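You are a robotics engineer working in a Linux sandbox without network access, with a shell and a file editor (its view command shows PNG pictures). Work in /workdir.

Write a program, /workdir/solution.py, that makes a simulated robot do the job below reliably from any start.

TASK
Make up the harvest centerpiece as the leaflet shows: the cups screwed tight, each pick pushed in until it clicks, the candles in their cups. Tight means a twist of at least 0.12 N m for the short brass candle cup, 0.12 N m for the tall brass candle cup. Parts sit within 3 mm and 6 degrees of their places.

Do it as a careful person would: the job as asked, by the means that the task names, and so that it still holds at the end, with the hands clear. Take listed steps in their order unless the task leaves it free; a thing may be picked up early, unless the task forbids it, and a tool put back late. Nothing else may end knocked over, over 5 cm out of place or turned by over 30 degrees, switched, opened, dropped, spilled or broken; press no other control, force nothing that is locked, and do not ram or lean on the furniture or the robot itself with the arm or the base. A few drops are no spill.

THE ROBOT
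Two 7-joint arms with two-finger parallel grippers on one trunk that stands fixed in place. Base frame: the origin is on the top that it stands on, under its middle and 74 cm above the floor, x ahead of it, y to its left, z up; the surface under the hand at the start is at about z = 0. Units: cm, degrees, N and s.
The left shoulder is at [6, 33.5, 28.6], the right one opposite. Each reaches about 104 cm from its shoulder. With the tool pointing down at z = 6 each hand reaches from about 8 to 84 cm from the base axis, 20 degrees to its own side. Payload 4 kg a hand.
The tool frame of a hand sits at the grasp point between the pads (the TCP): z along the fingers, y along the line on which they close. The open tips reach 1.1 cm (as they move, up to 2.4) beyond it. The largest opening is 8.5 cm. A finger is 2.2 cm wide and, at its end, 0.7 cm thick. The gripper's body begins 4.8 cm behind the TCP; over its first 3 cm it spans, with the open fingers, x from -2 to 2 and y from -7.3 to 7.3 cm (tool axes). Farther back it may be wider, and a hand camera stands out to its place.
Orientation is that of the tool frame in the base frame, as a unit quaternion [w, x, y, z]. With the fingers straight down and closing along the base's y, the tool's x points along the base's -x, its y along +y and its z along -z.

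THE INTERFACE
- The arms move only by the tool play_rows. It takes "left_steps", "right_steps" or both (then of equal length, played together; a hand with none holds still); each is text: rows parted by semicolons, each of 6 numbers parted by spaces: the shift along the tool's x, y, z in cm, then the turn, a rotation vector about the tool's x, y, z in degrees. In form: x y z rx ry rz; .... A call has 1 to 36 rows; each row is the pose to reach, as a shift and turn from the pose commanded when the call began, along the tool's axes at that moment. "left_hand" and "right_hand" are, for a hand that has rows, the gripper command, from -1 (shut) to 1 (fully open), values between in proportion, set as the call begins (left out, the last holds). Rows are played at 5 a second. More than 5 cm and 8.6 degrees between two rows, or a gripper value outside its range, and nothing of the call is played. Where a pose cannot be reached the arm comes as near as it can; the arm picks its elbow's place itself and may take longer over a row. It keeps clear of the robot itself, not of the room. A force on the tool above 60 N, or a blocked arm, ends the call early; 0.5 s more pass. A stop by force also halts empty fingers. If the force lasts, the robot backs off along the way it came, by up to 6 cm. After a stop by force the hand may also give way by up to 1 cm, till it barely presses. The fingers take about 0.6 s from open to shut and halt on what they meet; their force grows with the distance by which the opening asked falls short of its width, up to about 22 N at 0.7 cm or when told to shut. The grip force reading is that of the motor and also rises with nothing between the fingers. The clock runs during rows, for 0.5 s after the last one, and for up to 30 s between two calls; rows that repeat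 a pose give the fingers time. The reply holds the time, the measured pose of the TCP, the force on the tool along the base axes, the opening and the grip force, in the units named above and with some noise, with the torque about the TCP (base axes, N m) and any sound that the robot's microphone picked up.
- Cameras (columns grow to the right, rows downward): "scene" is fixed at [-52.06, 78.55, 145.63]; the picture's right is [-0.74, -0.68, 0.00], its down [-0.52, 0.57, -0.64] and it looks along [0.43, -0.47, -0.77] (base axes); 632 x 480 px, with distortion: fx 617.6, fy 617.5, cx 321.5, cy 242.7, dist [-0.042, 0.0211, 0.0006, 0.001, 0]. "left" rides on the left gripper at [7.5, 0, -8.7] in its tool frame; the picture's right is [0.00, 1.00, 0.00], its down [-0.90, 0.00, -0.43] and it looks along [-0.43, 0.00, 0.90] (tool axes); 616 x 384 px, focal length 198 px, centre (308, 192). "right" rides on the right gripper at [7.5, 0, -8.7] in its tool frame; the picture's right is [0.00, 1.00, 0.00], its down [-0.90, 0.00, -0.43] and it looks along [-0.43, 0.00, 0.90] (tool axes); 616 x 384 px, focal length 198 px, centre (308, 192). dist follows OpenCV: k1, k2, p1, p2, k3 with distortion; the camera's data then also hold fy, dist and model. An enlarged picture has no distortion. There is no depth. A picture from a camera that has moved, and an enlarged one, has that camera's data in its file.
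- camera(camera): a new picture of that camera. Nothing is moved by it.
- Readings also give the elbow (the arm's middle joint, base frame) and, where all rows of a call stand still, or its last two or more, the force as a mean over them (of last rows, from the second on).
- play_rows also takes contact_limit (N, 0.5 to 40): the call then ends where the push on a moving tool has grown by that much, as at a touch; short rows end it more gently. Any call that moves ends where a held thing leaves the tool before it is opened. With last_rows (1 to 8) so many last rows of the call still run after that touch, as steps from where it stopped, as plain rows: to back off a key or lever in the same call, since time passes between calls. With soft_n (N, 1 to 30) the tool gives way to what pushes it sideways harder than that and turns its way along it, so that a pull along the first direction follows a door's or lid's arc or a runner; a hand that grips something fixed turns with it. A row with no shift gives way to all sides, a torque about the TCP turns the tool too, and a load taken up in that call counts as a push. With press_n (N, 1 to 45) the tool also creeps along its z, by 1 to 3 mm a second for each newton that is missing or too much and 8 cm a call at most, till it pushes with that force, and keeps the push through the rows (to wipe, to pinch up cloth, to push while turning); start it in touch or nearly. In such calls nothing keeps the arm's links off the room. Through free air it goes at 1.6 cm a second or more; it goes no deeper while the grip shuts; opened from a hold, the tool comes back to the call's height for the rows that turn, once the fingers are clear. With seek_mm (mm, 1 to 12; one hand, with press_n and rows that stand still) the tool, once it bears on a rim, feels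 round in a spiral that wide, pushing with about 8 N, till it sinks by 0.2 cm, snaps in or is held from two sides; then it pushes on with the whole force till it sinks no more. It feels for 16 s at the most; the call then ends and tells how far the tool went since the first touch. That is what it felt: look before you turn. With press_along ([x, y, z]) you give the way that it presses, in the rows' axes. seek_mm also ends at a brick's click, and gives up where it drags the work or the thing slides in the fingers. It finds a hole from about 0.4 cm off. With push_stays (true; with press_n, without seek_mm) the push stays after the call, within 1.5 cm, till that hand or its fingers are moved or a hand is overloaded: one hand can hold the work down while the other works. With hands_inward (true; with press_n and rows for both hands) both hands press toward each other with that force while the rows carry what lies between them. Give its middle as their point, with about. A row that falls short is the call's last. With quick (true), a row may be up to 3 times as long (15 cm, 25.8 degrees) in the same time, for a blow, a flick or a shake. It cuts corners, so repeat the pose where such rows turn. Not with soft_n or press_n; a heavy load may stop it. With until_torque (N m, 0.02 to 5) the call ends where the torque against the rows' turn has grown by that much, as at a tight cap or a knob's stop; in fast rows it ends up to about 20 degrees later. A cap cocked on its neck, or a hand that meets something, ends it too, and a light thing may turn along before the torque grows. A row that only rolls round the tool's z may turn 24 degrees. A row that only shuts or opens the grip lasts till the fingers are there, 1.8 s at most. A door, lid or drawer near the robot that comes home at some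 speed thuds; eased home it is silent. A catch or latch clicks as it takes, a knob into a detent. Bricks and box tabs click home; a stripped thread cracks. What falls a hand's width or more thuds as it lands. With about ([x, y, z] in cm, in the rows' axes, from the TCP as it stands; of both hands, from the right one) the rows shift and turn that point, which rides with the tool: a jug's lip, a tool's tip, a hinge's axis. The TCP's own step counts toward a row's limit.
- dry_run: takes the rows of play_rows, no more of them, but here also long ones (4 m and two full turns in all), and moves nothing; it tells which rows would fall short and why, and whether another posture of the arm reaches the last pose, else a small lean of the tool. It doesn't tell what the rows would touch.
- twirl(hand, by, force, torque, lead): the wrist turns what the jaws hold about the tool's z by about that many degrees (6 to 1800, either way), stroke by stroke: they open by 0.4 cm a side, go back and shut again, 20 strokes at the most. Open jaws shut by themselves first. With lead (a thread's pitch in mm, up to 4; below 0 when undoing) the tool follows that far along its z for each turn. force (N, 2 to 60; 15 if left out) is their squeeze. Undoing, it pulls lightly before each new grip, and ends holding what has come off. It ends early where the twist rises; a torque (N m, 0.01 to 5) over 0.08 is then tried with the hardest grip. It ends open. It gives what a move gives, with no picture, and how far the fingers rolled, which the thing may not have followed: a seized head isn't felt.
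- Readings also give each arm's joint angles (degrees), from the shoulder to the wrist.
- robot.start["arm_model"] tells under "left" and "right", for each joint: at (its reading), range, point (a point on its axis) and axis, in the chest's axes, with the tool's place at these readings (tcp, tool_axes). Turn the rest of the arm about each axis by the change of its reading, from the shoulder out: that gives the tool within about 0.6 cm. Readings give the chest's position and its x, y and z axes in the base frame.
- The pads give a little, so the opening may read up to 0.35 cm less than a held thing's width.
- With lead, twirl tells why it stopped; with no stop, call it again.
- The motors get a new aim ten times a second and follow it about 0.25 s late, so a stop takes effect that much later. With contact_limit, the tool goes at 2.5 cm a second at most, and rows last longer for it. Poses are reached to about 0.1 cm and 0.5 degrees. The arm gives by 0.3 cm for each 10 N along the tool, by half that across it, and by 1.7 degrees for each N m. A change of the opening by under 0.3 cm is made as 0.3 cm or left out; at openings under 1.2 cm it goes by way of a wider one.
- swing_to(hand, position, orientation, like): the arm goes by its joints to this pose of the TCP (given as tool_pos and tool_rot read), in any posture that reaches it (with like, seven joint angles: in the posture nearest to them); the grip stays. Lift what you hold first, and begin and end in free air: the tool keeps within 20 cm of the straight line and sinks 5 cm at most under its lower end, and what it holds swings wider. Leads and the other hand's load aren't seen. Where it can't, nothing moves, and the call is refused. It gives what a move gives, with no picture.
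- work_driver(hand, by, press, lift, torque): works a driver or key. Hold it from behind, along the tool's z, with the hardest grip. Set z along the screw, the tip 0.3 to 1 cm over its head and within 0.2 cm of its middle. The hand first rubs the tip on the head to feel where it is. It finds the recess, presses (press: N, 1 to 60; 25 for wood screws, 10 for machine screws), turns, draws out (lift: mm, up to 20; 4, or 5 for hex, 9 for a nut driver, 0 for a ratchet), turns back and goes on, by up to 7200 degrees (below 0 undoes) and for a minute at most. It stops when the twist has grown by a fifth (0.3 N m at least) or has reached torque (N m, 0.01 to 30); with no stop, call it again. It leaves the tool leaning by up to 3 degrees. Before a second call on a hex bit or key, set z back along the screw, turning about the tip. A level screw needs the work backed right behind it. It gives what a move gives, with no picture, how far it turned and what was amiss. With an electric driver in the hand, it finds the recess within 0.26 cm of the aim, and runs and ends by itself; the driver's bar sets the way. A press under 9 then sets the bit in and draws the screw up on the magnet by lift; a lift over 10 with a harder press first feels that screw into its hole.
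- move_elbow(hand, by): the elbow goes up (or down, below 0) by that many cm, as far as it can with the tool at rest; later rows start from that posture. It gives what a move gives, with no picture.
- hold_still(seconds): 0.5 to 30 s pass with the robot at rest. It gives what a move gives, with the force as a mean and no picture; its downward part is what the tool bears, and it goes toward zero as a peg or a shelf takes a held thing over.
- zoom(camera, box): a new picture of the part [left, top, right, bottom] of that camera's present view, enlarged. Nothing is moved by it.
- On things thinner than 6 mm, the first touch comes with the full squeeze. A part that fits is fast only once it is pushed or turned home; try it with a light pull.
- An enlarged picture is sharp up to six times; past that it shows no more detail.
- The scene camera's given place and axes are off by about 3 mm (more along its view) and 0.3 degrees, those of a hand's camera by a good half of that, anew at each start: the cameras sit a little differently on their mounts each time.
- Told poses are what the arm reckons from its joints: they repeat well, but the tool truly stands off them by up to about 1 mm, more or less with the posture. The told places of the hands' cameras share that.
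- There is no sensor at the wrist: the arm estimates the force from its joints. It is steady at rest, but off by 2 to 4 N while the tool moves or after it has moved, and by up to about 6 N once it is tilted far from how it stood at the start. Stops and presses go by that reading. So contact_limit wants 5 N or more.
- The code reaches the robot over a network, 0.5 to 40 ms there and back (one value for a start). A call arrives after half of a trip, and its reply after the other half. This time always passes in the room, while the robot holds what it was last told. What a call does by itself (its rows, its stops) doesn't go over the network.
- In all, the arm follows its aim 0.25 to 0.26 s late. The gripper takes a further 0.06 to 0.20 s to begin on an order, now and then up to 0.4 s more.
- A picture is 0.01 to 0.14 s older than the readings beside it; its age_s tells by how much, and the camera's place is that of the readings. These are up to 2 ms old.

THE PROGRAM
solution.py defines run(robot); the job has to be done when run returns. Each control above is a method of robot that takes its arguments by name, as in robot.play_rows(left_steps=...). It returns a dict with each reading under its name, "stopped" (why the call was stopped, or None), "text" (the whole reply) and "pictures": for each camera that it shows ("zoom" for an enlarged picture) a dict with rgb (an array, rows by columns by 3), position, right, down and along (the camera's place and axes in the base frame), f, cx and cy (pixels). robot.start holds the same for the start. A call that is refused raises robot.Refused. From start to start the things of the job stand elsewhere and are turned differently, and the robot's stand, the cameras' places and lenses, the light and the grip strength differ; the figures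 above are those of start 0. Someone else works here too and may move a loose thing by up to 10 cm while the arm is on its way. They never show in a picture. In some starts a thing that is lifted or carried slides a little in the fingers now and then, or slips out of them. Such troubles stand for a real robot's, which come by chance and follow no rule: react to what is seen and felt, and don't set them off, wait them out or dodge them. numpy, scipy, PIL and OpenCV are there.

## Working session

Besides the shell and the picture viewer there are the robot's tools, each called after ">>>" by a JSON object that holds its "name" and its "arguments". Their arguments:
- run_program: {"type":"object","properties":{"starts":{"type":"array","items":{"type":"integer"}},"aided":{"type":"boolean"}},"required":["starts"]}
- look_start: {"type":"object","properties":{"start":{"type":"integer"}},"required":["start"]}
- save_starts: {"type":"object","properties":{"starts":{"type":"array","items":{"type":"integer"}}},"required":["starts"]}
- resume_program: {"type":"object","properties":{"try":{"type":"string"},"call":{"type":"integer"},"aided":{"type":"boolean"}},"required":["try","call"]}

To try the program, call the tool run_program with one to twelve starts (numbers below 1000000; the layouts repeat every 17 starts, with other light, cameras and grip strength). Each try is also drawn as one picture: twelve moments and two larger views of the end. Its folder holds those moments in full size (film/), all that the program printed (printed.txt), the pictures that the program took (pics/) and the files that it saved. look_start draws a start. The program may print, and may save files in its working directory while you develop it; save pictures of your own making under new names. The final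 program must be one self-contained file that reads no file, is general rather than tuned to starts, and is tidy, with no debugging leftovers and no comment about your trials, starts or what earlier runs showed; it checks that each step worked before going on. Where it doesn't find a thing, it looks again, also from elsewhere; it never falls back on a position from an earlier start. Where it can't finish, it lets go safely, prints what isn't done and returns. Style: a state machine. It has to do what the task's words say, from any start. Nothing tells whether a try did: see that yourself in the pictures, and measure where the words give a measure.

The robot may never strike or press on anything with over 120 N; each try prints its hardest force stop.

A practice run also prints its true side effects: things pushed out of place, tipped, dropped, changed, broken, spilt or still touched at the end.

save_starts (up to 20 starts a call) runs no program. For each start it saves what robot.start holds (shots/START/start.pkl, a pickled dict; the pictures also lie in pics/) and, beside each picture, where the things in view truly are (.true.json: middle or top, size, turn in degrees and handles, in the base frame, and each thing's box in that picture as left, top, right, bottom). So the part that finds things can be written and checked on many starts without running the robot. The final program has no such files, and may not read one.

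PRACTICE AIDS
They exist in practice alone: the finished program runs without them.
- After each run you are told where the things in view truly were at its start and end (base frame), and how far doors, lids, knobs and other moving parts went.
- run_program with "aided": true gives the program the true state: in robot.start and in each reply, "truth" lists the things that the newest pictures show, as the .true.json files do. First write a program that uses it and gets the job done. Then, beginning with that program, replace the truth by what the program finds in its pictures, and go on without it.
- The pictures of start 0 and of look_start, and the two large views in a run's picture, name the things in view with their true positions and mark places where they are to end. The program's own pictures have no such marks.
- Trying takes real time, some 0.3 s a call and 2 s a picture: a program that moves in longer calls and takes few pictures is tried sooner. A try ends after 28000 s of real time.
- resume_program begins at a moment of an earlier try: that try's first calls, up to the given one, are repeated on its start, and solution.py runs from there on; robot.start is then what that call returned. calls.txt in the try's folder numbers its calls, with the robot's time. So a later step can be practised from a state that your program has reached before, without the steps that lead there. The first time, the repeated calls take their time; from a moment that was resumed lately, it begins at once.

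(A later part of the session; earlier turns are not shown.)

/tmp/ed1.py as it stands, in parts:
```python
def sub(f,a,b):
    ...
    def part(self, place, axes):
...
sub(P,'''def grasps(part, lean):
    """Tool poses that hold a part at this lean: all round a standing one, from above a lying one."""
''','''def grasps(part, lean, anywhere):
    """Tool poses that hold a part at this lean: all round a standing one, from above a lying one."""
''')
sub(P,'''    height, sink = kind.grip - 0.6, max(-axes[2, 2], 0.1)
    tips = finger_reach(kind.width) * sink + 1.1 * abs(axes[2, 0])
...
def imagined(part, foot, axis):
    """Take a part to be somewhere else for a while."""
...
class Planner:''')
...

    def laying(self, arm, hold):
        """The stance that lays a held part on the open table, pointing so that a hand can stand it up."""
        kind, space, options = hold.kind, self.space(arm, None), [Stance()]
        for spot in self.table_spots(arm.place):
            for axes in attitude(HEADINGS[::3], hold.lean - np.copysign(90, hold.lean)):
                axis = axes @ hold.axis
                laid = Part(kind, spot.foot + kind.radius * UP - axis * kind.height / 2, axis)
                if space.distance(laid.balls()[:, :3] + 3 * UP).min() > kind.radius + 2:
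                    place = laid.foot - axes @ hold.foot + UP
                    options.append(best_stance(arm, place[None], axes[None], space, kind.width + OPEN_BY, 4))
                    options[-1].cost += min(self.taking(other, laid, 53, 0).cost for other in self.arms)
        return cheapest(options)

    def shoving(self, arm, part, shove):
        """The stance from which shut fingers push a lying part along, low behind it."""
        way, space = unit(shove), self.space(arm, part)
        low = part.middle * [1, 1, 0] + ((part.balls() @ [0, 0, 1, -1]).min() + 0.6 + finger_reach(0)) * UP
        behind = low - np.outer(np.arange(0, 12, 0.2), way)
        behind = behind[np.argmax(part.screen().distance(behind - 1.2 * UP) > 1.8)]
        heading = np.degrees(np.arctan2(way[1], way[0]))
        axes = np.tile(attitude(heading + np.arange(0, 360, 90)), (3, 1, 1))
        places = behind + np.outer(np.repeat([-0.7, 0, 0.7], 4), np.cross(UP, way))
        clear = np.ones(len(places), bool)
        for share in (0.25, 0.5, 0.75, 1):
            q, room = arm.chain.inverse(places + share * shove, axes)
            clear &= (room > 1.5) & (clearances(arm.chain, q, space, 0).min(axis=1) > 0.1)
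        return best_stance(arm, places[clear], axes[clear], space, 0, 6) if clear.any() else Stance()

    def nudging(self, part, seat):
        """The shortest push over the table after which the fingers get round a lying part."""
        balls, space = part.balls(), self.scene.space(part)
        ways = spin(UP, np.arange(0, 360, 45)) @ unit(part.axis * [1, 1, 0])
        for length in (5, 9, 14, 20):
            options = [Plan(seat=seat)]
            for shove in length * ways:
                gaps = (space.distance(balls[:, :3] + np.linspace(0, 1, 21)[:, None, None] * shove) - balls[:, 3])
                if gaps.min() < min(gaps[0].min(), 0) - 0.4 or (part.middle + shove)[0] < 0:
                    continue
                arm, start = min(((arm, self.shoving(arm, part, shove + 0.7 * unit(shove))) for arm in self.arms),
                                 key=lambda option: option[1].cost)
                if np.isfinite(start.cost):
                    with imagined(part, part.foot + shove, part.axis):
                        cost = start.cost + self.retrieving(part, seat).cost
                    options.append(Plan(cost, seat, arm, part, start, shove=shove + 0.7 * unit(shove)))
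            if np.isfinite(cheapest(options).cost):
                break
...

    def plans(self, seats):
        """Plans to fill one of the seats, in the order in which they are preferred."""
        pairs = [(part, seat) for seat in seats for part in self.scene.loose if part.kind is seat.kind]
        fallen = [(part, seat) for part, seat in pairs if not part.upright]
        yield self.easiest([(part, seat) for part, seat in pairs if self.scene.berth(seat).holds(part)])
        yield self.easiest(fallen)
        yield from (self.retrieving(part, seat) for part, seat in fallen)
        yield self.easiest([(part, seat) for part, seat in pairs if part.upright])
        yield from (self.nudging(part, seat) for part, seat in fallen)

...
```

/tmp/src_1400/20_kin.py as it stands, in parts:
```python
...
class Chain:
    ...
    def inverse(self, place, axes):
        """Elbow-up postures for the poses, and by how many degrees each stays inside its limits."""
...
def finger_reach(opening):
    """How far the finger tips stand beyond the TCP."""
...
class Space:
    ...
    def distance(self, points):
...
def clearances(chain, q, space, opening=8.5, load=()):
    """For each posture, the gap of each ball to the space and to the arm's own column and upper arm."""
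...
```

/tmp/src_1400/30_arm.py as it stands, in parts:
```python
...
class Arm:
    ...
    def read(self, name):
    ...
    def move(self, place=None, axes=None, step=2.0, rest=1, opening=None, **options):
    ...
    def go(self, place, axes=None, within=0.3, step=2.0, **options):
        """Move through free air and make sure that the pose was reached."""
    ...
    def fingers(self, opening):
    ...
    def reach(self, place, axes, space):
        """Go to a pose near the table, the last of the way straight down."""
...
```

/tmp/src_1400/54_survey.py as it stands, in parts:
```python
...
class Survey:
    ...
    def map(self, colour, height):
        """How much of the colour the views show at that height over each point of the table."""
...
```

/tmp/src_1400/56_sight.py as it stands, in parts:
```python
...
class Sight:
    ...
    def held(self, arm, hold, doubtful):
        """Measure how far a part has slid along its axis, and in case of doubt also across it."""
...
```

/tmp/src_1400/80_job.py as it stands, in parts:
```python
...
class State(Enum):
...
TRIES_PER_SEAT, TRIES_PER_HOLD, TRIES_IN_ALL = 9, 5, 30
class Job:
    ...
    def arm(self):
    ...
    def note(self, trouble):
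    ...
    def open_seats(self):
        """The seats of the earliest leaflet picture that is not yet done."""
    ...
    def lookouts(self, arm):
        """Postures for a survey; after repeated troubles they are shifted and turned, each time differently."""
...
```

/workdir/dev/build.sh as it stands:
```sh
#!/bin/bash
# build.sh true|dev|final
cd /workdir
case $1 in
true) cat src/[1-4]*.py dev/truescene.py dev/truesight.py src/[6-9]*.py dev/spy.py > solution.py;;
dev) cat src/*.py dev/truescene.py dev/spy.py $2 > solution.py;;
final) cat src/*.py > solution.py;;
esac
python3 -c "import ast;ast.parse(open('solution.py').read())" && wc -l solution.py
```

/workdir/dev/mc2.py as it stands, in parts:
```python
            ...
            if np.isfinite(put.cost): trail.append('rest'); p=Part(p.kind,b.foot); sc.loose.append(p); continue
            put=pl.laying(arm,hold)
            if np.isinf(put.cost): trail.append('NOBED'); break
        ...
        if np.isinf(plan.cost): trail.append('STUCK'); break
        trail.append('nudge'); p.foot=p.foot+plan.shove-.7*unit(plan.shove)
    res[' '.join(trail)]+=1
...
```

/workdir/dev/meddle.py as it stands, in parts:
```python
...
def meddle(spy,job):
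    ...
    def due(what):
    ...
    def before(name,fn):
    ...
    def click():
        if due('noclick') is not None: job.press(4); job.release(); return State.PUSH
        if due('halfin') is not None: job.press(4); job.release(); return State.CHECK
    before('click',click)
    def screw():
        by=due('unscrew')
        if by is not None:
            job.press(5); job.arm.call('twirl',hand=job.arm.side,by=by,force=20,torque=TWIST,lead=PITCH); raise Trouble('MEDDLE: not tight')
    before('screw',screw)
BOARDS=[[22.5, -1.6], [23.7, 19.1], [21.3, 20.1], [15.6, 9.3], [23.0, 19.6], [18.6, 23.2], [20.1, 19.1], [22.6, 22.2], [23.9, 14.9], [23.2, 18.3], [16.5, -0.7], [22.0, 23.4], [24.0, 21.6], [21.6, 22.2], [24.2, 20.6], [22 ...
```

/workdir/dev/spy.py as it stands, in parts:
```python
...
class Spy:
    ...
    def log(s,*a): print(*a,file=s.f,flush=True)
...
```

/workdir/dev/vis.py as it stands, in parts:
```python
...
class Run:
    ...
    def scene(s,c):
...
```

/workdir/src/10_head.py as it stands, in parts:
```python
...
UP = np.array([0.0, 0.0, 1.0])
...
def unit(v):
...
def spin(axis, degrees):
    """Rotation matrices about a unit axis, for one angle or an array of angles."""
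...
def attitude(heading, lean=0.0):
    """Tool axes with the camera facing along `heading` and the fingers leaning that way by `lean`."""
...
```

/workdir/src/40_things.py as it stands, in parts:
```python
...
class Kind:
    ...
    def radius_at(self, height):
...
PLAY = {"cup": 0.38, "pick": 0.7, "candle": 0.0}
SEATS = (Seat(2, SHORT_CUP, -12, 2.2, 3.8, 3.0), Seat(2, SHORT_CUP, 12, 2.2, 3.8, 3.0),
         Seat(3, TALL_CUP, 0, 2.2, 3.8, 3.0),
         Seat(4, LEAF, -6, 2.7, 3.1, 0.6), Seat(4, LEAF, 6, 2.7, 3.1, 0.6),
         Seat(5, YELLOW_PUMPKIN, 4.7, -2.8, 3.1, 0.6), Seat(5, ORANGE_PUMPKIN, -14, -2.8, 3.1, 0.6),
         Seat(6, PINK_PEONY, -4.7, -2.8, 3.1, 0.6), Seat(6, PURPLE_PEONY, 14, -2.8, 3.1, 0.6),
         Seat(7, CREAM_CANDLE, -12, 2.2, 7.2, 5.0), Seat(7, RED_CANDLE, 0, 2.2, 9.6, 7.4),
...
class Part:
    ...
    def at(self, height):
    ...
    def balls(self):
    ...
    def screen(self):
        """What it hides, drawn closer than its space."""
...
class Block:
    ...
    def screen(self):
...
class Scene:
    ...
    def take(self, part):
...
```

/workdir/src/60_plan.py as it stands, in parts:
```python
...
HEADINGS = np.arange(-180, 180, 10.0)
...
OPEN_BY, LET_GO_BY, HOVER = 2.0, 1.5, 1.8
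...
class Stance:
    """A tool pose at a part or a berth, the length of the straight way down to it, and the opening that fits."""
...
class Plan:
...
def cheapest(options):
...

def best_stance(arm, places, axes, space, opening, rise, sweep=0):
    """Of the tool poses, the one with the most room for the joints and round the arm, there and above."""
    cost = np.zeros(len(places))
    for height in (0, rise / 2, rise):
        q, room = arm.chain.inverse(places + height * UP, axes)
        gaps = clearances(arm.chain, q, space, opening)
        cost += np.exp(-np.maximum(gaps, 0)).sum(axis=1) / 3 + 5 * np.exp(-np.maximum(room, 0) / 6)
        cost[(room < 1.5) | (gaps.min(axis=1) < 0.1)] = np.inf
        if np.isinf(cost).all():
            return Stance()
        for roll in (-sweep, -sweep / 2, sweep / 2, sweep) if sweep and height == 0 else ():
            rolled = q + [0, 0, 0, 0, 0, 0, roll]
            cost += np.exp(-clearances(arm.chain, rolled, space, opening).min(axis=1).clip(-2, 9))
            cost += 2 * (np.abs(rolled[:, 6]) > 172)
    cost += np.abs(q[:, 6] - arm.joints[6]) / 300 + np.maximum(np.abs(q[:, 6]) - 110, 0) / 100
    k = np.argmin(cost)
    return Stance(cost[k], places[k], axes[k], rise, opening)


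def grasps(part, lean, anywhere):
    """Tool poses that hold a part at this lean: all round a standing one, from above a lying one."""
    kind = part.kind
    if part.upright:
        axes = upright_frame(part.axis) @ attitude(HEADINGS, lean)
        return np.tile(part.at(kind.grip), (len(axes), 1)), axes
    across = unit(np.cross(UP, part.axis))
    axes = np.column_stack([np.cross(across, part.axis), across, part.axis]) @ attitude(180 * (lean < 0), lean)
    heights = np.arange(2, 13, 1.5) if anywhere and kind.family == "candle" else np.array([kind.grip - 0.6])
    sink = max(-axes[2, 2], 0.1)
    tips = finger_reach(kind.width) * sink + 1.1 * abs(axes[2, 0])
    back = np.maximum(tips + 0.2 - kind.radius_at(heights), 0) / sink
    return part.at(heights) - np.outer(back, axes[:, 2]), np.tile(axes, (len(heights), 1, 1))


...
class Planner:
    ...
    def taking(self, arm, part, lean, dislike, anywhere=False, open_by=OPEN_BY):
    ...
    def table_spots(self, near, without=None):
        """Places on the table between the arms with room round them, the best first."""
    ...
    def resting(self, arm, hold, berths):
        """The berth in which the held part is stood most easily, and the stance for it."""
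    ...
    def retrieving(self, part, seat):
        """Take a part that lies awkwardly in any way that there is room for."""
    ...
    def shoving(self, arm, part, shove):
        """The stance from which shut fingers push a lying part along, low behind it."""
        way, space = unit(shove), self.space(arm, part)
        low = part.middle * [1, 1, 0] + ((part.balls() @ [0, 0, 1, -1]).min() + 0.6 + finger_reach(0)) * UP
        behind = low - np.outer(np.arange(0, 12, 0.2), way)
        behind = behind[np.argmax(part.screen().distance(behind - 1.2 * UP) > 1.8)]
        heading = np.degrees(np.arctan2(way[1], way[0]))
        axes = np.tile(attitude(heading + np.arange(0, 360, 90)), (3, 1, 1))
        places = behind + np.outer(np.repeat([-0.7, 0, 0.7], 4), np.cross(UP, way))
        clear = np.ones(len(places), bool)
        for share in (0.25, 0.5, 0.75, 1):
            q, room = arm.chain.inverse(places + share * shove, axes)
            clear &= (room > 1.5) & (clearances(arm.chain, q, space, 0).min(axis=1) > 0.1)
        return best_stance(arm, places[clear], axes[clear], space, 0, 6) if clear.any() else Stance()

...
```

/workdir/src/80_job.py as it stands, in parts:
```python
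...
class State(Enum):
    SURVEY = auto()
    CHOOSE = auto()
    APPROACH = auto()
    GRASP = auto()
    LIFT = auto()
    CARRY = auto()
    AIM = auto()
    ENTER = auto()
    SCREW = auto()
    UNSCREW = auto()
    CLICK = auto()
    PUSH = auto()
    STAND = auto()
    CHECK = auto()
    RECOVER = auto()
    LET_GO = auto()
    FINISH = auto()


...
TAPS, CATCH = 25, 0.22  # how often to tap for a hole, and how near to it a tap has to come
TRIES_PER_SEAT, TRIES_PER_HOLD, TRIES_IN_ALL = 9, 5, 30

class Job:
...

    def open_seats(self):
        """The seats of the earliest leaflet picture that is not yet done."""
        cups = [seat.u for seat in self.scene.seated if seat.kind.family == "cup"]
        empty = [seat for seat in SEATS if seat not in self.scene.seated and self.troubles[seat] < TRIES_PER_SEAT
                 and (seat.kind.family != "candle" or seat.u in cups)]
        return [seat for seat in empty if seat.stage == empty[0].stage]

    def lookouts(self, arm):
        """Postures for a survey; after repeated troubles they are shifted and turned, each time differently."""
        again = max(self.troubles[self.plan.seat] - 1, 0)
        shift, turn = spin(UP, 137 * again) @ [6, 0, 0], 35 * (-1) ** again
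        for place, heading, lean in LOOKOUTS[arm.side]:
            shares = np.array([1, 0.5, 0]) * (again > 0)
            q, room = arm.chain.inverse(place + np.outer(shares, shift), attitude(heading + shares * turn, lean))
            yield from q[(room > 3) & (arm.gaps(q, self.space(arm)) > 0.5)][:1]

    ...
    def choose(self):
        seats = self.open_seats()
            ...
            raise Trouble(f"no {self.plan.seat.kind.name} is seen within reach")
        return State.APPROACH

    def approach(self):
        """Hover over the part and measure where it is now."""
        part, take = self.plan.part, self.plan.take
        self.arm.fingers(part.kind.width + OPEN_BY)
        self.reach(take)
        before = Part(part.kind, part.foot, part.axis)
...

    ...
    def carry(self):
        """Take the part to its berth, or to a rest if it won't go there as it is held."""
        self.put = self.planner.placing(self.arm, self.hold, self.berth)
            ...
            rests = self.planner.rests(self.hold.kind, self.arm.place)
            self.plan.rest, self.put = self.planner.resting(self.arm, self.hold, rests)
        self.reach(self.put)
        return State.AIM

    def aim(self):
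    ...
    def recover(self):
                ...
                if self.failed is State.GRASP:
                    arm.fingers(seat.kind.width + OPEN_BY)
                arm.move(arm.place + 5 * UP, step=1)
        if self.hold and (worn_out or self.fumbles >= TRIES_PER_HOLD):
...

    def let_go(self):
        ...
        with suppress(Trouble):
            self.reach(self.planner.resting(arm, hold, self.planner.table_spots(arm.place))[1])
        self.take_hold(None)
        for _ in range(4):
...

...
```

```bash
cd /workdir; cat > /tmp/ed2.py <<'E'
exec(open('/tmp/ed1.py').read().split("sub(T,")[0])
sub(P,'''    heights = np.arange(2, 13, 1.5) if anywhere and kind.family == "candle" else np.array([kind.grip - 0.6])
    sink = max(-axes[2, 2], 0.1)
    tips = finger_reach(kind.width) * sink + 1.1 * abs(axes[2, 0])
    back = np.maximum(tips + 0.2 - kind.radius_at(heights), 0) / sink
    return part.at(heights) - np.outer(back, axes[:, 2]), np.tile(axes, (len(heights), 1, 1))
''','''    heights = np.arange(2, 13, 1.5) if anywhere and kind.family == "candle" else [kind.grip - 0.6]
    heights, rolls = (a.ravel() for a in np.meshgrid(heights, [0, -10, 10, -20, 20, -30, 30] if anywhere else [0]))
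    axes = spin(part.axis, rolls) @ axes
    sink = np.maximum(-axes[:, 2, 2], 0.1)
    tips = finger_reach(kind.width) * sink + np.abs(axes[:, 2, :2]) @ [1.1, kind.width / 2 + 1.2]
    back = np.maximum(tips + 0.2 - kind.radius_at(heights), 0) / sink
    usable = (back < finger_reach(kind.width) - 0.3) | (rolls == 0)
    return (part.at(heights) - back[:, None] * axes[:, :, 2])[usable], axes[usable]
''')
sub(P,'''        low = part.middle * [1, 1, 0] + ((part.balls() @ [0, 0, 1, -1]).min() + 0.6 + finger_reach(0)) * UP
        behind = low - np.outer(np.arange(0, 12, 0.2), way)
        behind = behind[np.argmax(part.screen().distance(behind - 1.2 * UP) > 1.8)]
        heading = np.degrees(np.arctan2(way[1], way[0]))
        axes = np.tile(attitude(heading + np.arange(0, 360, 90)), (3, 1, 1))
        places = behind + np.outer(np.repeat([-0.7, 0, 0.7], 4), np.cross(UP, way))
''','''        behind = part.middle - np.outer(np.arange(0, 12, 0.2), way)
        tip = behind[np.argmax(part.screen().distance(behind) > 1.8)] - 0.3 * UP
        axes = np.concatenate([attitude(HEADINGS[::3], lean) for lean in (0, 20, 40, -20, -40)])
        places = tip - finger_reach(0) * axes[:, :, 2]
        places, axes = np.concatenate([places + s * np.cross(UP, way) for s in (-0.7, 0, 0.7)]), np.tile(axes, (3, 1, 1))
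        clear = clearances(arm.chain, arm.chain.inverse(places, axes)[0], part.screen(), 0).min(axis=1) > 0.1
''')
sub(P,'''        clear = np.ones(len(places), bool)
''','')
E
cp src/60_plan.py /tmp/60_v1.py; python3 /tmp/ed2.py
export OMP_NUM_THREADS=1; (timeout 560 python3 dev/mc2.py 1 70 > /tmp/m1.txt 2>&1 &); timeout 560 python3 dev/mc2.py 2 70 > /tmp/m2.txt 2>&1; sleep 15; cat /tmp/m1.txt /tmp/m2.txt
```

```text
16 short cup ([50.0, -5.0, 1.0], [0.8, 0.5, 0.0]) gap 0.5 ['STUCK']
2 short cup ([27.0, 1.0, 1.0], [-0.8, -0.6, 0.0]) gap 0.3 ['STUCK']
13 pink peony ([11.0, 43.0, 2.0], [0.6, -0.8, 0.0]) gap 0.2 ['STUCK']
2 leaf pick ([16.0, 42.0, 2.0], [-1.0, 0.2, 0.0]) gap 2.1 ['STUCK']
{'take-OK': 5, 'nudge OK': 5, 'OK': 31, 'nudge take-OK': 2, 'rest OK': 4, 'lay OK': 16, 'STUCK': 4, 'nudge rest OK': 1, 'nudge lay OK': 2} t 124
14 leaf pick ([32.0, 39.0, 2.0], [0.9, -0.5, 0.0]) gap 0.3 ['STUCK']
2 yellow pumpkin ([19.0, 43.0, 2.0], [-0.6, 0.7, 0.4]) gap 0.8 ['STUCK']
9 leaf pick ([15.0, 38.0, 2.0], [-1.0, 0.2, 0.0]) gap 1.4 ['STUCK']
14 pink peony ([20.0, 42.0, 2.0], [-0.8, -0.5, 0.0]) gap 1.2 ['STUCK']
15 leaf pick ([24.0, 40.0, 2.0], [0.9, 0.4, 0.0]) gap 1.2 ['STUCK']
0 short cup ([23.0, -27.0, 1.0], [1.0, -0.1, 0.0]) gap 1.9 ['STUCK']
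2 short cup ([6.0, -6.0, 1.0], [0.6, 0.8, 0.0]) gap 1.4 ['STUCK']
{'STUCK': 7, 'lay OK': 20, 'OK': 29, 'nudge OK': 2, 'take-OK': 5, 'nudge take-OK': 1, 'nudge rest OK': 2, 'nudge lay OK': 1, 'rest OK': 3} t 127
```

```bash
cd /workdir; cat > /tmp/ed3.py <<'E'
exec(open('/tmp/ed1.py').read().split("sub(T,")[0])
def between(f,a,b,new):
    s=open(f).read(); i=s.index(a); j=s.index(b,i); open(f,'w').write(s[:i]+new+s[j:])
between(P,'    def shoving(','    def plans(','''    def shoving(self, arm, part, shove):
        """The stance behind a lying part from which shut fingers can push it along."""
        way, space = unit(shove), self.space(arm, part)
        behind = part.middle - 0.3 * UP - np.outer(np.arange(0, 12, 0.2), way)
        tips = behind[np.argmax(part.screen().distance(behind) > 1.8)] + np.outer([-0.7, 0, 0.7], np.cross(UP, way))
        axes = np.concatenate([attitude(HEADINGS[::3], lean) for lean in (0, 20, -20, 40, -40)])
        places = (tips[:, None] - finger_reach(0) * axes[:, :, 2]).reshape(-1, 3)
        axes = np.tile(axes, (len(tips), 1, 1))
        clear = passable(arm, places, axes, part.screen())
        for share in (0.25, 0.5, 0.75, 1):
            clear &= passable(arm, places + share * shove, axes, space)
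        return best_stance(arm, places[clear], axes[clear], space, 0, 6) if clear.any() else Stance()

    def nudging(self, part, seat):
        """The shortest push over the table after which the fingers get round a lying part."""
        balls, space, best = part.balls(), self.scene.space(part), Plan(seat=seat)
        for length in (5, 9, 14, 20):
            for way in spin(UP, np.arange(0, 360, 45)) @ unit(part.axis * [1, 1, 0]):
                gaps = space.distance(balls[:, :3] + np.linspace(0, length, 21)[:, None, None] * way) - balls[:, 3]
                if gaps.min() < min(gaps[0].min(), 0) - 0.4 or (part.middle + length * way)[0] < 0:
                    continue
                with imagined(part, part.foot + length * way, part.axis):
                    onward = self.retrieving(part, seat).cost
                for arm in self.arms if onward < best.cost else ():
                    shove = (length + 1) * way
                    start = self.shoving(arm, part, shove)
                    best = cheapest([best, Plan(start.cost + onward, seat, arm, part, start, shove=shove)])
            if np.isfinite(best.cost):
                break
        return best

''')
sub(P,'''def best_stance(''','''def passable(arm, places, axes, space):
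    """Which of the tool poses the arm can take with shut fingers."""
    q, room = arm.chain.inverse(places, axes)
    return (room > 1.5) & (clearances(arm.chain, q, space, 0).min(axis=1) > 0.1)


def best_stance(''')
sub(P,'finger_reach(kind.width) - 0.3)','finger_reach(kind.width) - 0.5)')
sub(P,'''    """Tool poses that hold a part at this lean: all round a standing one, from above a lying one."""
''','''    """Tool poses that hold a part at this lean: all round a standing one, from above a lying one.

    With `anywhere`, a lying one may also be taken somewhat from the side, and a candle all along its length.
    """
''')
sub(J,'''    CHOOSE = auto()
''','''    CHOOSE = auto()
    NUDGE = auto()
''')
sub(J,'''TRIES_PER_SEAT, TRIES_PER_HOLD, TRIES_IN_ALL = 9, 5, 30''','''TRIES_IN_TURN, TRIES_PER_SEAT, TRIES_PER_HOLD, TRIES_IN_ALL = 7, 12, 5, 36''')
between(J,'    def open_seats(','    def lookouts(','''    def open_seats(self):
        """The seats of the earliest leaflet picture that is not yet done; a stubborn one waits for its family."""
        def turn(seat):
            return list(PLAY).index(seat.kind.family), self.troubles[seat] >= TRIES_IN_TURN, seat.stage

        cups = [seat.u for seat in self.scene.seated if seat.kind.family == "cup"]
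        empty = [seat for seat in SEATS if seat not in self.scene.seated and self.troubles[seat] < TRIES_PER_SEAT
                 and (seat.kind.family != "candle" or seat.u in cups)]
        return [seat for seat in empty if turn(seat) == min(map(turn, empty))]

''')
sub(J,'''        return State.APPROACH

    def approach(self):''','''        return State.APPROACH if self.plan.shove is None else State.NUDGE

    def nudge(self):
        """Push a part that the fingers don't get round into the open, and look for it anew."""
        arm, start, shove = self.arm, self.plan.take, self.plan.shove
        arm.fingers(0)
        self.reach(start)
        arm.go(start.place, start.axes, step=0.5, contact_limit=8)
        arm.move(start.place + shove, start.axes, step=0.6, contact_limit=8)
        arm.move(arm.place - 0.5 * unit(shove))
        self.note(f"the {self.plan.part.kind.name} had to be pushed into the open")
        return State.SURVEY

    def approach(self):''')
sub(J,'''        self.arm.fingers(part.kind.width + OPEN_BY)
''','''        self.arm.fingers(take.opening)
''')
sub(J,'''                    arm.fingers(seat.kind.width + OPEN_BY)
''','''                    arm.fingers(self.plan.take.opening)
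''')
sub(J,'''        """Take the part to its berth, or to a rest if it won't go there as it is held."""''','''        """Take the part to its berth; if it won't go there as it is held, to a rest or back to the table."""''')
sub(J,'''            self.plan.rest, self.put = self.planner.resting(self.arm, self.hold, rests)
''','''            self.plan.rest, self.put = self.planner.resting(self.arm, self.hold, rests)
            if np.isinf(self.put.cost):
                return State.LET_GO
''')
sub(J,'''            self.reach(self.planner.resting(arm, hold, self.planner.table_spots(arm.place))[1])
''','''            self.reach(self.planner.putting_down(arm, hold))
''')
between(P,'    def laying(','    def shoving(','''    def putting_down(self, arm, hold):
        """Lay a held part on the open table, pointing so that a hand can stand it up; failing that, stand it there."""
        kind, space, spots, options = hold.kind, self.space(arm, None), self.table_spots(arm.place), [Stance()]
        for spot in spots:
            for axes in attitude(HEADINGS[::3], hold.lean - np.copysign(90, hold.lean)):
                axis = axes @ hold.axis
                laid = Part(kind, spot.foot + kind.radius * UP - axis * kind.height / 2, axis)
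                if space.distance(laid.balls()[:, :3] + 3 * UP).min() > kind.radius + 2:
                    place = laid.foot - axes @ hold.foot + UP
                    options.append(best_stance(arm, place[None], axes[None], space, kind.width + OPEN_BY, 4))
                    options[-1].cost += min(self.taking(other, laid, 53, 0).cost for other in self.arms)
        return cheapest(options) if np.isfinite(cheapest(options).cost) else self.resting(arm, hold, spots)[1]

''')
sub('dev/mc2.py','pl.laying(arm,hold)','pl.putting_down(arm,hold)')
sub('dev/mc2.py','-.7*unit','-unit')
E
python3 /tmp/ed3.py; awk 'length>120{print FILENAME": "FNR}' src/*.py
export OMP_NUM_THREADS=1; (timeout 560 python3 dev/mc2.py 1 70 > /tmp/m1.txt 2>&1 &); timeout 560 python3 dev/mc2.py 2 70 > /tmp/m2.txt 2>&1; sleep 15; tail -n1 /tmp/m1.txt /tmp/m2.txt
```

```text
==> /tmp/m1.txt <==
{'take-OK': 5, 'nudge OK': 7, 'OK': 31, 'nudge take-OK': 2, 'rest OK': 4, 'lay OK': 15, 'STUCK': 5, 'nudge lay OK': 1} t 124

==> /tmp/m2.txt <==
{'STUCK': 7, 'lay OK': 18, 'OK': 29, 'nudge OK': 4, 'take-OK': 4, 'nudge lay OK': 4, 'nudge rest OK': 2, 'rest OK': 2} t 127
```

```bash
cd /workdir; python3 - <<'E'
s=open('dev/meddle.py').read()
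s=s.replace("    before('screw',screw)\n","""    before('screw',screw)
    globals()['TRIES_IN_ALL']=200
    pl=job.planner; plain_choose=pl.choose
    def choose(seats):
        fallen=[(p,s) for s in seats for p in job.scene.loose if p.kind is s.kind and not p.upright]; plan=None
        if fallen:
            job.plan=Plan(seat=fallen[0][1])
            if due('forcenudge') is not None: plan=pl.nudging(*fallen[0])
            elif due('forcelay') is not None: plan=pl.retrieving(*fallen[0])
        if plan is None or np.isinf(plan.cost): plan=plain_choose(seats)
        if fallen and plan.take is not None: spy.log('PLAN',plan.part.kind.name,plan.arm.side,'cost %.1f'%plan.cost,'z',plan.take.axes[:,2].round(2),'y',plan.take.axes[:,1].round(2),'open',plan.take.opening,'rest',plan.rest is not None,'shove',plan.shove)
        return plan
    pl.choose=choose
""")
open('dev/meddle.py','w').write(s)
E
cat > /tmp/plans.py <<'E'
PLANS={
61:[('dropcarry','short',1,0.0),('forcelay','short',1,0),('dropcarry','leaf',1,0.5),('forcenudge','leaf',1,0),('dropcarry','pink',1,0.3),('dropcarry','red',1,0.4),('forcenudge','red',1,0)],
62:[('dropcarry','tall',1,0.3),('forcenudge','tall',1,0),('dropcarry','yellow',1,0.0),('dropcarry','purple',1,0.45),('forcelay','purple',1,0),('dropcarry','cream',1,0.0)],
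63:[('dropcarry','short',2,0.6),('dropcarry','leaf',2,0.0),('dropcarry','orange',1,0.55),('forcelay','orange',1,0),('dropcarry','cream',2,0.3),('forcelay','cream',1,0)],
64:[('dropcarry','tall',1,0.0),('forcelay','tall',1,0),('dropcarry','leaf',1,0.3),('forcelay','leaf',1,0),('dropcarry','purple',1,0.0),('droplift','red',1,0)],
65:[('dropcarry','short',1,0.25),('forcenudge','short',1,0),('droplift','orange',1,0),('dropcarry','pink',1,0.6),('forcenudge','pink',1,0),('dropcarry','cream',1,0.6)],
66:[('dropcarry','tall',1,0.8),('dropcarry','yellow',1,0.4),('dropcarry','pink',1,0.0),('dropcarry','red',1,0.0)],
}
E
cat dev/meddle.py /tmp/plans.py > /tmp/m.py; dev/build.sh dev /tmp/m.py; export OMP_NUM_THREADS=1; timeout 300 python3 dev/fake.py 0 5
```

```text
2079 solution.py
start 0 the centerpiece is done
calls 317 cpu 11 troubles 0
  sim time 882
start 5 the centerpiece is done
calls 366 cpu 11 troubles 0
  sim time 968
```

>>> {"name": "run_program", "arguments": {"starts": [61,62,63,64,65,66], "aided": true}}

```text
start 61: the program ran to its end; ended at 2315 s after 954 calls; force stops 0; side effects: cp pink peony on the floor; picture: runs/023_start61/film.png
truly, at the start (base frame, cm): centerpiece board middle [16.5, -0.7, 1.9], turned -86.0 degrees; cream taper candle middle [32.7, -22.9, 7.4], turned -120.0 degrees; red taper candle middle [29.9, -27.8, 7.4], turned -120.0 degrees; cream taper candle middle [35.5, -18.0, 7.4], turned -120.0 degrees; short brass candle cup middle [9.8, -22.5, 2.1], turned -89.0 degrees; tall brass candle cup middle [14.8, -40.8, 3.3], turned -123.0 degrees; short brass candle cup middle [21.9, -30.0, 2.1], turned -90.0 degrees; orange velvet pumpkin pick middle [27.2, 28.4, 4.3], turned -67.0 degrees; pink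 peony pick middle [18.3, 32.0, 4.0], turned -67.0 degrees; yellow velvet pumpkin pick middle [24.6, 34.6, 4.3], turned -67.0 degrees; purple peony pick middle [20.9, 25.8, 4.0], turned -67.0 degrees; green leaf pick middle [30.8, 37.3, 5.2], turned -67.0 degrees; green leaf pick middle [33.4, 31.0, 5.2], turned -67.0 degrees; centerpiece leaflet middle [51.7, -5.5, 13.3], turned -87.0 degrees; taper holder middle [32.7, -22.9, 1.3], turned -120.0 degrees; pick holder middle [25.9, 31.5, 1.4], turned -67.0 degrees
truly, at the end (base frame, cm): centerpiece board middle [16.4, -0.6, 1.9], turned -86.0 degrees; cream taper candle middle [17.8, 11.5, 12.4], turned -70.0 degrees; red taper candle middle [18.6, -0.5, 14.8], turned -116.0 degrees; cream taper candle middle [19.5, -12.5, 12.4], turned -130.0 degrees; short brass candle cup middle [17.7, 11.5, 5.1], turned -82.0 degrees; tall brass candle cup middle [18.6, -0.5, 6.3], turned -121.0 degrees; short brass candle cup middle [19.5, -12.4, 5.1], turned -89.0 degrees; orange velvet pumpkin pick middle [12.6, 13.1, 4.5], turned -68.0 degrees; pink peony pick middle [-3.9, -2.3, -72.5], turned 123.0 degrees; yellow velvet pumpkin pick middle [13.9, -5.5, 4.5], turned -39.0 degrees; purple peony pick middle [14.6, -14.8, 4.2], turned -19.0 degrees; green leaf pick middle [18.7, 5.5, 5.4], turned -169.0 degrees; green leaf pick middle [19.5, -6.4, 5.4], turned -95.0 degrees
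MEDDLE: the thing left the tool
stopped in row 4 (left hand): the force on the tool changed by as much as was asked; the commanded pose now lies on the row's line, as far along as the tool got
the short cup has turned in the fingers
MEDDLE: the thing left the tool
the leaf pick had to be pushed into the open
MEDDLE: the thing left the tool
no pink peony is seen within reach
no pink peony is seen within reach
no pink peony is seen within reach
no pink peony is seen within reach
no pink peony is seen within reach
no pink peony is seen within reach
no pink peony is seen within reach
no pink peony is seen within reach
no pink peony is seen within reach
no pink peony is seen within reach
no pink peony is seen within reach
MEDDLE: the thing left the tool
no red candle is seen within reach
no red candle is seen within reach
not done: pink peony
calls 948 cpu 426 troubles 20

start 62: the program ran to its end; ended at 2099 s after 887 calls; force stops 0; side effects: none; picture: runs/023_start62/film.png
truly, at the start (base frame, cm): centerpiece board middle [22.0, 23.4, 1.9], turned -93.0 degrees; cream taper candle middle [30.8, -12.4, 7.4], turned -81.0 degrees; red taper candle middle [31.7, -17.9, 7.4], turned -81.0 degrees; cream taper candle middle [30.0, -6.8, 7.4], turned -81.0 degrees; short brass candle cup middle [19.9, -9.1, 2.1], turned -126.0 degrees; tall brass candle cup middle [5.8, -10.9, 3.3], turned -104.0 degrees; short brass candle cup middle [0.6, -10.0, 2.1], turned -83.0 degrees; orange velvet pumpkin pick middle [15.6, 50.2, 4.3], turned -106.0 degrees; pink peony pick middle [11.0, 58.7, 4.0], turned -106.0 degrees; yellow velvet pumpkin pick middle [17.5, 56.8, 4.3], turned -106.0 degrees; purple peony pick middle [9.1, 52.2, 4.0],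 turned -106.0 degrees; green leaf pick middle [24.1, 54.8, 5.2], turned -106.0 degrees; green leaf pick middle [22.1, 48.3, 5.2], turned -106.0 degrees; centerpiece leaflet middle [48.6, 10.3, 13.3], turned -87.0 degrees; taper holder middle [30.8, -12.4, 1.3], turned -81.0 degrees; pick holder middle [16.6, 53.5, 1.4], turned -106.0 degrees
truly, at the end (base frame, cm): centerpiece board middle [22.1, 23.5, 1.9], turned -93.0 degrees; cream taper candle middle [25.0, 35.3, 12.4], turned 49.0 degrees; red taper candle middle [24.3, 23.4, 14.8], turned -31.0 degrees; cream taper candle middle [23.6, 11.4, 12.4], turned -52.0 degrees; short brass candle cup middle [23.6, 11.4, 5.1], turned -75.0 degrees; tall brass candle cup middle [24.3, 23.4, 6.3], turned -165.0 degrees; short brass candle cup middle [25.0, 35.3, 5.1], turned 57.0 degrees; orange velvet pumpkin pick middle [20.1, 37.6, 4.5], turned -66.0 degrees; pink peony pick middle [19.6, 28.3, 4.2], turned 157.0 degrees; yellow velvet pumpkin pick middle [19.0, 19.0, 4.5], turned -131.0 degrees; purple peony pick middle [32.5, 30.0, 3.6], turned -122.0 degrees; green leaf pick middle [24.4, 17.3, 5.4], turned 145.0 degrees; green leaf pick middle [25.1, 29.3, 5.4], turned -108.0 degrees
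MEDDLE: the thing left the tool
the tall cup had to be pushed into the open
stopped in row 6 (right hand): the held thing left the tool; the commanded pose is now the measured one
MEDDLE: the thing left the tool
MEDDLE: the thing left the tool
no purple peony is seen within reach
no purple peony is seen within reach
no purple peony is seen within reach
no purple peony is seen within reach
no purple peony is seen within reach
no purple peony is seen within reach
no purple peony is seen within reach
no purple peony is seen within reach
no purple peony is seen within reach
no purple peony is seen within reach
no purple peony is seen within reach
MEDDLE: the thing left the tool
not done: purple peony
calls 887 cpu 339 troubles 17

start 63: the program ran to its end; ended at 2725 s after 1076 calls; force stops 0; side effects: none; picture: runs/023_start63/film.png
truly, at the start (base frame, cm): centerpiece board middle [24.0, 21.6, 1.9], turned -95.0 degrees; cream taper candle middle [31.7, -8.4, 7.4], turned -60.0 degrees; red taper candle middle [34.6, -13.2, 7.4], turned -60.0 degrees; cream taper candle middle [28.9, -3.6, 7.4], turned -60.0 degrees; short brass candle cup middle [11.8, -3.2, 2.1], turned -60.0 degrees; tall brass candle cup middle [19.6, -11.3, 3.3], turned -108.0 degrees; short brass candle cup middle [5.1, -9.6, 2.1], turned -124.0 degrees; orange velvet pumpkin pick middle [17.2, 49.4, 4.3], turned -83.0 degrees; pink peony pick middle [9.7, 55.4, 4.0], turned -83.0 degrees; yellow velvet pumpkin pick middle [16.4, 56.2, 4.3], turned -83.0 degrees; purple peony pick middle [10.5, 48.6, 4.0], turned -83.0 degrees; green leaf pick middle [23.2, 57.0, 5.2], turned -83.0 degrees; green leaf pick middle [24.0, 50.2, 5.2], turned -83.0 degrees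; taper holder middle [31.7, -8.4, 1.3], turned -60.0 degrees; centerpiece leaflet middle [53.2, 25.4, 13.3], turned -89.0 degrees; pick holder middle [16.8, 52.8, 1.4], turned -83.0 degrees
truly, at the end (base frame, cm): centerpiece board middle [24.0, 21.7, 1.9], turned -96.0 degrees; cream taper candle middle [27.4, 33.4, 12.4], turned 91.0 degrees; red taper candle middle [26.2, 21.4, 14.8], turned -29.0 degrees; cream taper candle middle [24.9, 9.5, 12.4], turned -49.0 degrees; short brass candle cup middle [27.4, 33.4, 5.1], turned 146.0 degrees; tall brass candle cup middle [26.2, 21.4, 6.3], turned -58.0 degrees; short brass candle cup middle [25.0, 9.5, 5.1], turned -84.0 degrees; orange velvet pumpkin pick middle [9.3, 43.7, 2.9], turned 149.0 degrees; pink peony pick middle [21.7, 26.6, 4.2], turned 167.0 degrees; yellow velvet pumpkin pick middle [20.7, 17.3, 4.5], turned -133.0 degrees; purple peony pick middle [19.8, 8.0, 4.2], turned -23.0 degrees; green leaf pick middle [26.1, 15.4, 5.4], turned 146.0 degrees; green leaf pick middle [27.3, 27.4, 5.4], turned 163.0 degrees
MEDDLE: the thing left the tool
no short cup is seen within reach
no short cup is seen within reach
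no short cup is seen within reach
no short cup is seen within reach
no short cup is seen within reach
the short cup had to be pushed into the open
MEDDLE: the thing left the tool
MEDDLE: the thing left the tool
the orange pumpkin had to be pushed into the open
the orange pumpkin is not quite where it seemed to be
no orange pumpkin is seen within reach
the orange pumpkin is not seen in its seat
the orange pumpkin is not quite where it seemed to be
the orange pumpkin is not seen in its seat
no orange pumpkin is seen within reach
no orange pumpkin is seen within reach
no orange pumpkin is seen within reach
no orange pumpkin is seen within reach
no orange pumpkin is seen within reach
MEDDLE: the thing left the tool
the cream candle needs a new grip
the cream candle was put down on the table
not done: orange pumpkin
calls 1076 cpu 721 troubles 23

start 64: the program ran to its end; ended at 3290 s after 1448 calls; force stops 0; side effects: none; picture: runs/023_start64/film.png
truly, at the start (base frame, cm): centerpiece board middle [21.6, 22.2, 1.9], turned -95.0 degrees; cream taper candle middle [25.0, -6.5, 7.4], turned -77.0 degrees; red taper candle middle [26.2, -12.0, 7.4], turned -77.0 degrees; cream taper candle middle [23.7, -1.1, 7.4], turned -77.0 degrees; short brass candle cup middle [4.7, 8.2, 2.1], turned -53.0 degrees; tall brass candle cup middle [13.7, -19.9, 3.3], turned -74.0 degrees; short brass candle cup middle [10.9, -4.4, 2.1], turned -78.0 degrees; orange velvet pumpkin pick middle [17.0, 48.6, 4.3], turned -97.0 degrees; pink peony pick middle [11.0, 56.2, 4.0], turned -97.0 degrees; yellow velvet pumpkin pick middle [17.8, 55.4, 4.3], turned -97.0 degrees; purple peony pick middle [10.2, 49.4, 4.0], turned -97.0 degrees; green leaf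 pick middle [24.5, 54.6, 5.2], turned -97.0 degrees; green leaf pick middle [23.8, 47.9, 5.2], turned -97.0 degrees; centerpiece leaflet middle [48.4, 22.3, 13.3], turned -73.0 degrees; taper holder middle [25.0, -6.5, 1.3], turned -77.0 degrees; pick holder middle [17.4, 52.0, 1.4], turned -97.0 degrees
truly, at the end (base frame, cm): centerpiece board middle [22.0, 22.7, 1.9], turned -95.0 degrees; cream taper candle middle [25.4, 34.5, 12.4], turned 143.0 degrees; red taper candle middle [24.2, 22.4, 14.8], turned 17.0 degrees; cream taper candle middle [23.1, 10.5, 12.4], turned -78.0 degrees; short brass candle cup middle [23.1, 10.5, 5.1], turned -61.0 degrees; tall brass candle cup middle [24.2, 22.5, 6.3], turned 156.0 degrees; short brass candle cup middle [25.3, 34.4, 5.1], turned 153.0 degrees; orange velvet pumpkin pick middle [20.5, 36.9, 4.5], turned -67.0 degrees; pink peony pick middle [19.7, 27.6, 4.2], turned 154.0 degrees; yellow velvet pumpkin pick middle [18.8, 18.3, 4.5], turned -136.0 degrees; purple peony pick middle [15.1, 34.9, 1.5], turned -73.0 degrees; green leaf pick middle [25.3, 28.4, 5.4], turned 104.0 degrees; green leaf pick middle [24.2, 16.5, 5.4], turned 166.0 degrees
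stopped in row 5 (right hand): the force on the tool changed by as much as was asked; the commanded pose now lies on the row's line, as far along as the tool got
stopped in row 5 (right hand): the force on the tool changed by as much as was asked; the commanded pose now lies on the row's line, as far along as the tool got
the short cup has turned in the fingers
the short cup needs a new grip
MEDDLE: the thing left the tool
the tall cup needs a new grip
the tall cup was put down on the table
MEDDLE: the thing left the tool
the leaf pick had to be pushed into the open
the leaf pick needs a new grip
the leaf pick was put down on the table
MEDDLE: the thing left the tool
no purple peony is seen within reach
no purple peony is seen within reach
no purple peony is seen within reach
no purple peony is seen within reach
no purple peony is seen within reach
no purple peony is seen within reach
no purple peony is seen within reach
no purple peony is seen within reach
no purple peony is seen within reach
no purple peony is seen within reach
no purple peony is seen within reach
MEDDLE: the thing left the tool
the red candle does not go in
the red candle does not go in
stopped in row 7 (right hand): the force on the tool changed by as much as was asked; the commanded pose now lies on the row's line, as far along as the tool got
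the red candle needs a new grip
stopped in row 6 (right hand): the force on the tool changed by as much as was asked; the commanded pose now lies on the row's line, as far along as the tool got
the red candle was put down on the table
the red candle had to be pushed into the open
the red candle needs a new grip
the red candle was put down on the table
not done: purple peony
calls 1448 cpu 687 troubles 33

start 65: the program ran to its end; ended at 4139 s after 1544 calls; force stops 0; side effects: cp taper holder tipped; picture: runs/023_start65/film.png
truly, at the start (base frame, cm): centerpiece board middle [24.2, 20.6, 1.9], turned -94.0 degrees; cream taper candle middle [31.1, -12.7, 7.4], turned -103.0 degrees; red taper candle middle [29.9, -18.2, 7.4], turned -103.0 degrees; cream taper candle middle [32.4, -7.3, 7.4], turned -103.0 degrees; short brass candle cup middle [9.6, 4.7, 2.1], turned -95.0 degrees; short brass candle cup middle [21.2, -10.8, 2.1], turned -116.0 degrees; orange velvet pumpkin pick middle [21.3, 49.1, 4.3], turned -93.0 degrees; pink peony pick middle [14.9, 56.3, 4.0], turned -93.0 degrees; yellow velvet pumpkin pick middle [21.7, 55.9, 4.3], turned -93.0 degrees; purple peony pick middle [14.6, 49.5, 4.0], turned -93.0 degrees; green leaf pick middle [28.5, 55.6, 5.2], turned -93.0 degrees; green leaf pick middle [28.1, 48.8, 5.2], turned -93.0 degrees; centerpiece leaflet middle [47.4, 20.1, 13.3], turned -87.0 degrees; pick holder middle [21.5, 52.5, 1.4], turned -93.0 degrees; taper holder middle [31.1, -12.7, 1.3], turned -103.0 degrees
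truly, at the end (base frame, cm): centerpiece board middle [24.2, 20.6, 1.9], turned -94.0 degrees; cream taper candle middle [11.3, -4.2, 2.6], turned -141.0 degrees; red taper candle middle [26.4, 20.4, 14.8], turned -128.0 degrees; cream taper candle middle [16.7, -1.6, 2.6], turned -143.0 degrees; short brass candle cup middle [25.6, 8.5, 5.1], turned -134.0 degrees; tall brass candle cup middle [26.4, 20.5, 6.3], turned -19.0 degrees; short brass candle cup middle [27.3, 32.4, 5.1], turned -23.0 degrees; orange velvet pumpkin pick middle [22.5, 34.8, 4.5], turned -63.0 degrees; pink peony pick middle [21.8, 25.5, 4.2], turned -138.0 degrees; yellow velvet pumpkin pick middle [21.1, 16.1, 4.5], turned -109.0 degrees; purple peony pick middle [28.6, 55.9, 4.0], turned -78.0 degrees; green leaf pick middle [26.5, 14.4, 5.4], turned 147.0 degrees; green leaf pick middle [27.4, 26.4, 5.4], turned -175.0 degrees
reach
no purple peony is seen within reach
no purple peony is seen within reach
stopped in row 3 (left hand): the force on the tool changed by as much as was asked; the commanded pose now lies on the row's line, as far along as the tool got
stopped in row 4 (left hand): the force on the tool changed by as much as was asked; the commanded pose now lies on the row's line, as far along as the tool got
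stopped in row 3 (left hand): the force on the tool changed by as much as was asked; the commanded pose now lies on the row's line, as far along as the tool got
the purple peony needs a new grip
stopped in row 3 (left hand): the force on the tool changed by as much as was asked; the commanded pose now lies on the row's line, as far along as the tool got
stopped in row 3 (left hand): the force on the tool changed by as much as was asked; the commanded pose now lies on the row's line, as far along as the tool got
stopped in row 3 (left hand): the force on the tool changed by as much as was asked; the commanded pose now lies on the row's line, as far along as the tool got
the purple peony needs a new grip
no cream candle is seen within reach
the red candle is not quite where it seemed to be
stopped (right hand): the held thing left the tool; the commanded pose is now the measured one
the red candle is not quite where it seemed to be
stopped (right hand): the held thing left the tool; the commanded pose is now the measured one
no cream candle is seen within reach
no cream candle is seen within reach
no cream candle is seen within reach
no cream candle is seen within reach
no cream candle is seen within reach
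no cream candle is seen within reach
no cream candle is seen within reach
no cream candle is seen within reach
no cream candle is seen within reach
no cream candle is seen within reach
no cream candle is seen within reach
no cream candle is seen within reach
no cream candle is seen within reach
no cream candle is seen within reach
no cream candle is seen within reach
no cream candle is seen within reach
no cream candle is seen within reach
no cream candle is seen within reach
no cream candle is seen within reach
no cream candle is seen within reach
stopped in row 12 (left hand): the force on the tool changed by as much as was asked; the commanded pose now lies on the row's line, as far along as the tool got
no cream candle is seen within reach
no cream candle is seen within reach
not done: purple peony, cream candle, cream candle
calls 1544 cpu 1352 troubles 52

start 66: the program ran to its end; ended at 1444 s after 577 calls; force stops 0; side effects: none; picture: runs/023_start66/film.png
truly, at the start (base frame, cm): centerpiece board middle [22.8, 18.6, 1.9], turned -90.0 degrees; cream taper candle middle [27.8, -10.8, 7.4], turned -100.0 degrees; red taper candle middle [26.8, -16.3, 7.4], turned -100.0 degrees; cream taper candle middle [28.8, -5.3, 7.4], turned -100.0 degrees; short brass candle cup middle [20.2, -7.6, 2.1], turned -93.0 degrees; tall brass candle cup middle [6.9, -8.2, 3.3], turned -115.0 degrees; short brass candle cup middle [14.0, -15.1, 2.1], turned -110.0 degrees; orange velvet pumpkin pick middle [30.3, 49.0, 4.3], turned -76.0 degrees; pink peony pick middle [22.0, 53.9, 4.0], turned -76.0 degrees; yellow velvet pumpkin pick middle [28.6, 55.6, 4.3], turned -76.0 degrees; purple peony pick middle [23.7, 47.4, 4.0], turned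 -76.0 degrees; green leaf pick middle [35.2, 57.3, 5.2], turned -76.0 degrees; green leaf pick middle [36.9, 50.7, 5.2], turned -76.0 degrees; centerpiece leaflet middle [52.9, 26.2, 13.3], turned -91.0 degrees; taper holder middle [27.8, -10.8, 1.3], turned -100.0 degrees; pick holder middle [29.4, 52.3, 1.4], turned -76.0 degrees
truly, at the end (base frame, cm): centerpiece board middle [22.8, 18.7, 1.9], turned -90.0 degrees; cream taper candle middle [24.9, 30.7, 12.4], turned 150.0 degrees; red taper candle middle [25.0, 18.7, 14.8], turned -153.0 degrees; cream taper candle middle [25.0, 6.6, 12.4], turned -90.0 degrees; short brass candle cup middle [25.0, 30.7, 5.1], turned -135.0 degrees; tall brass candle cup middle [25.0, 18.7, 6.3], turned -115.0 degrees; short brass candle cup middle [25.1, 6.7, 5.1], turned -47.0 degrees; orange velvet pumpkin pick middle [20.0, 32.7, 4.5], turned 35.0 degrees; pink peony pick middle [20.0, 23.4, 4.2], turned -162.0 degrees; yellow velvet pumpkin pick middle [20.0, 14.0, 4.5], turned 140.0 degrees; purple peony pick middle [20.1, 4.7, 4.2], turned 29.0 degrees; green leaf pick middle [25.5, 12.7, 5.4], turned 145.0 degrees; green leaf pick middle [25.5, 24.7, 5.4], turned -175.0 degrees
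MEDDLE: the thing left the tool
MEDDLE: the thing left the tool
MEDDLE: the thing left the tool
MEDDLE: the thing left the tool
the centerpiece is done
calls 575 cpu 180 troubles 4
```

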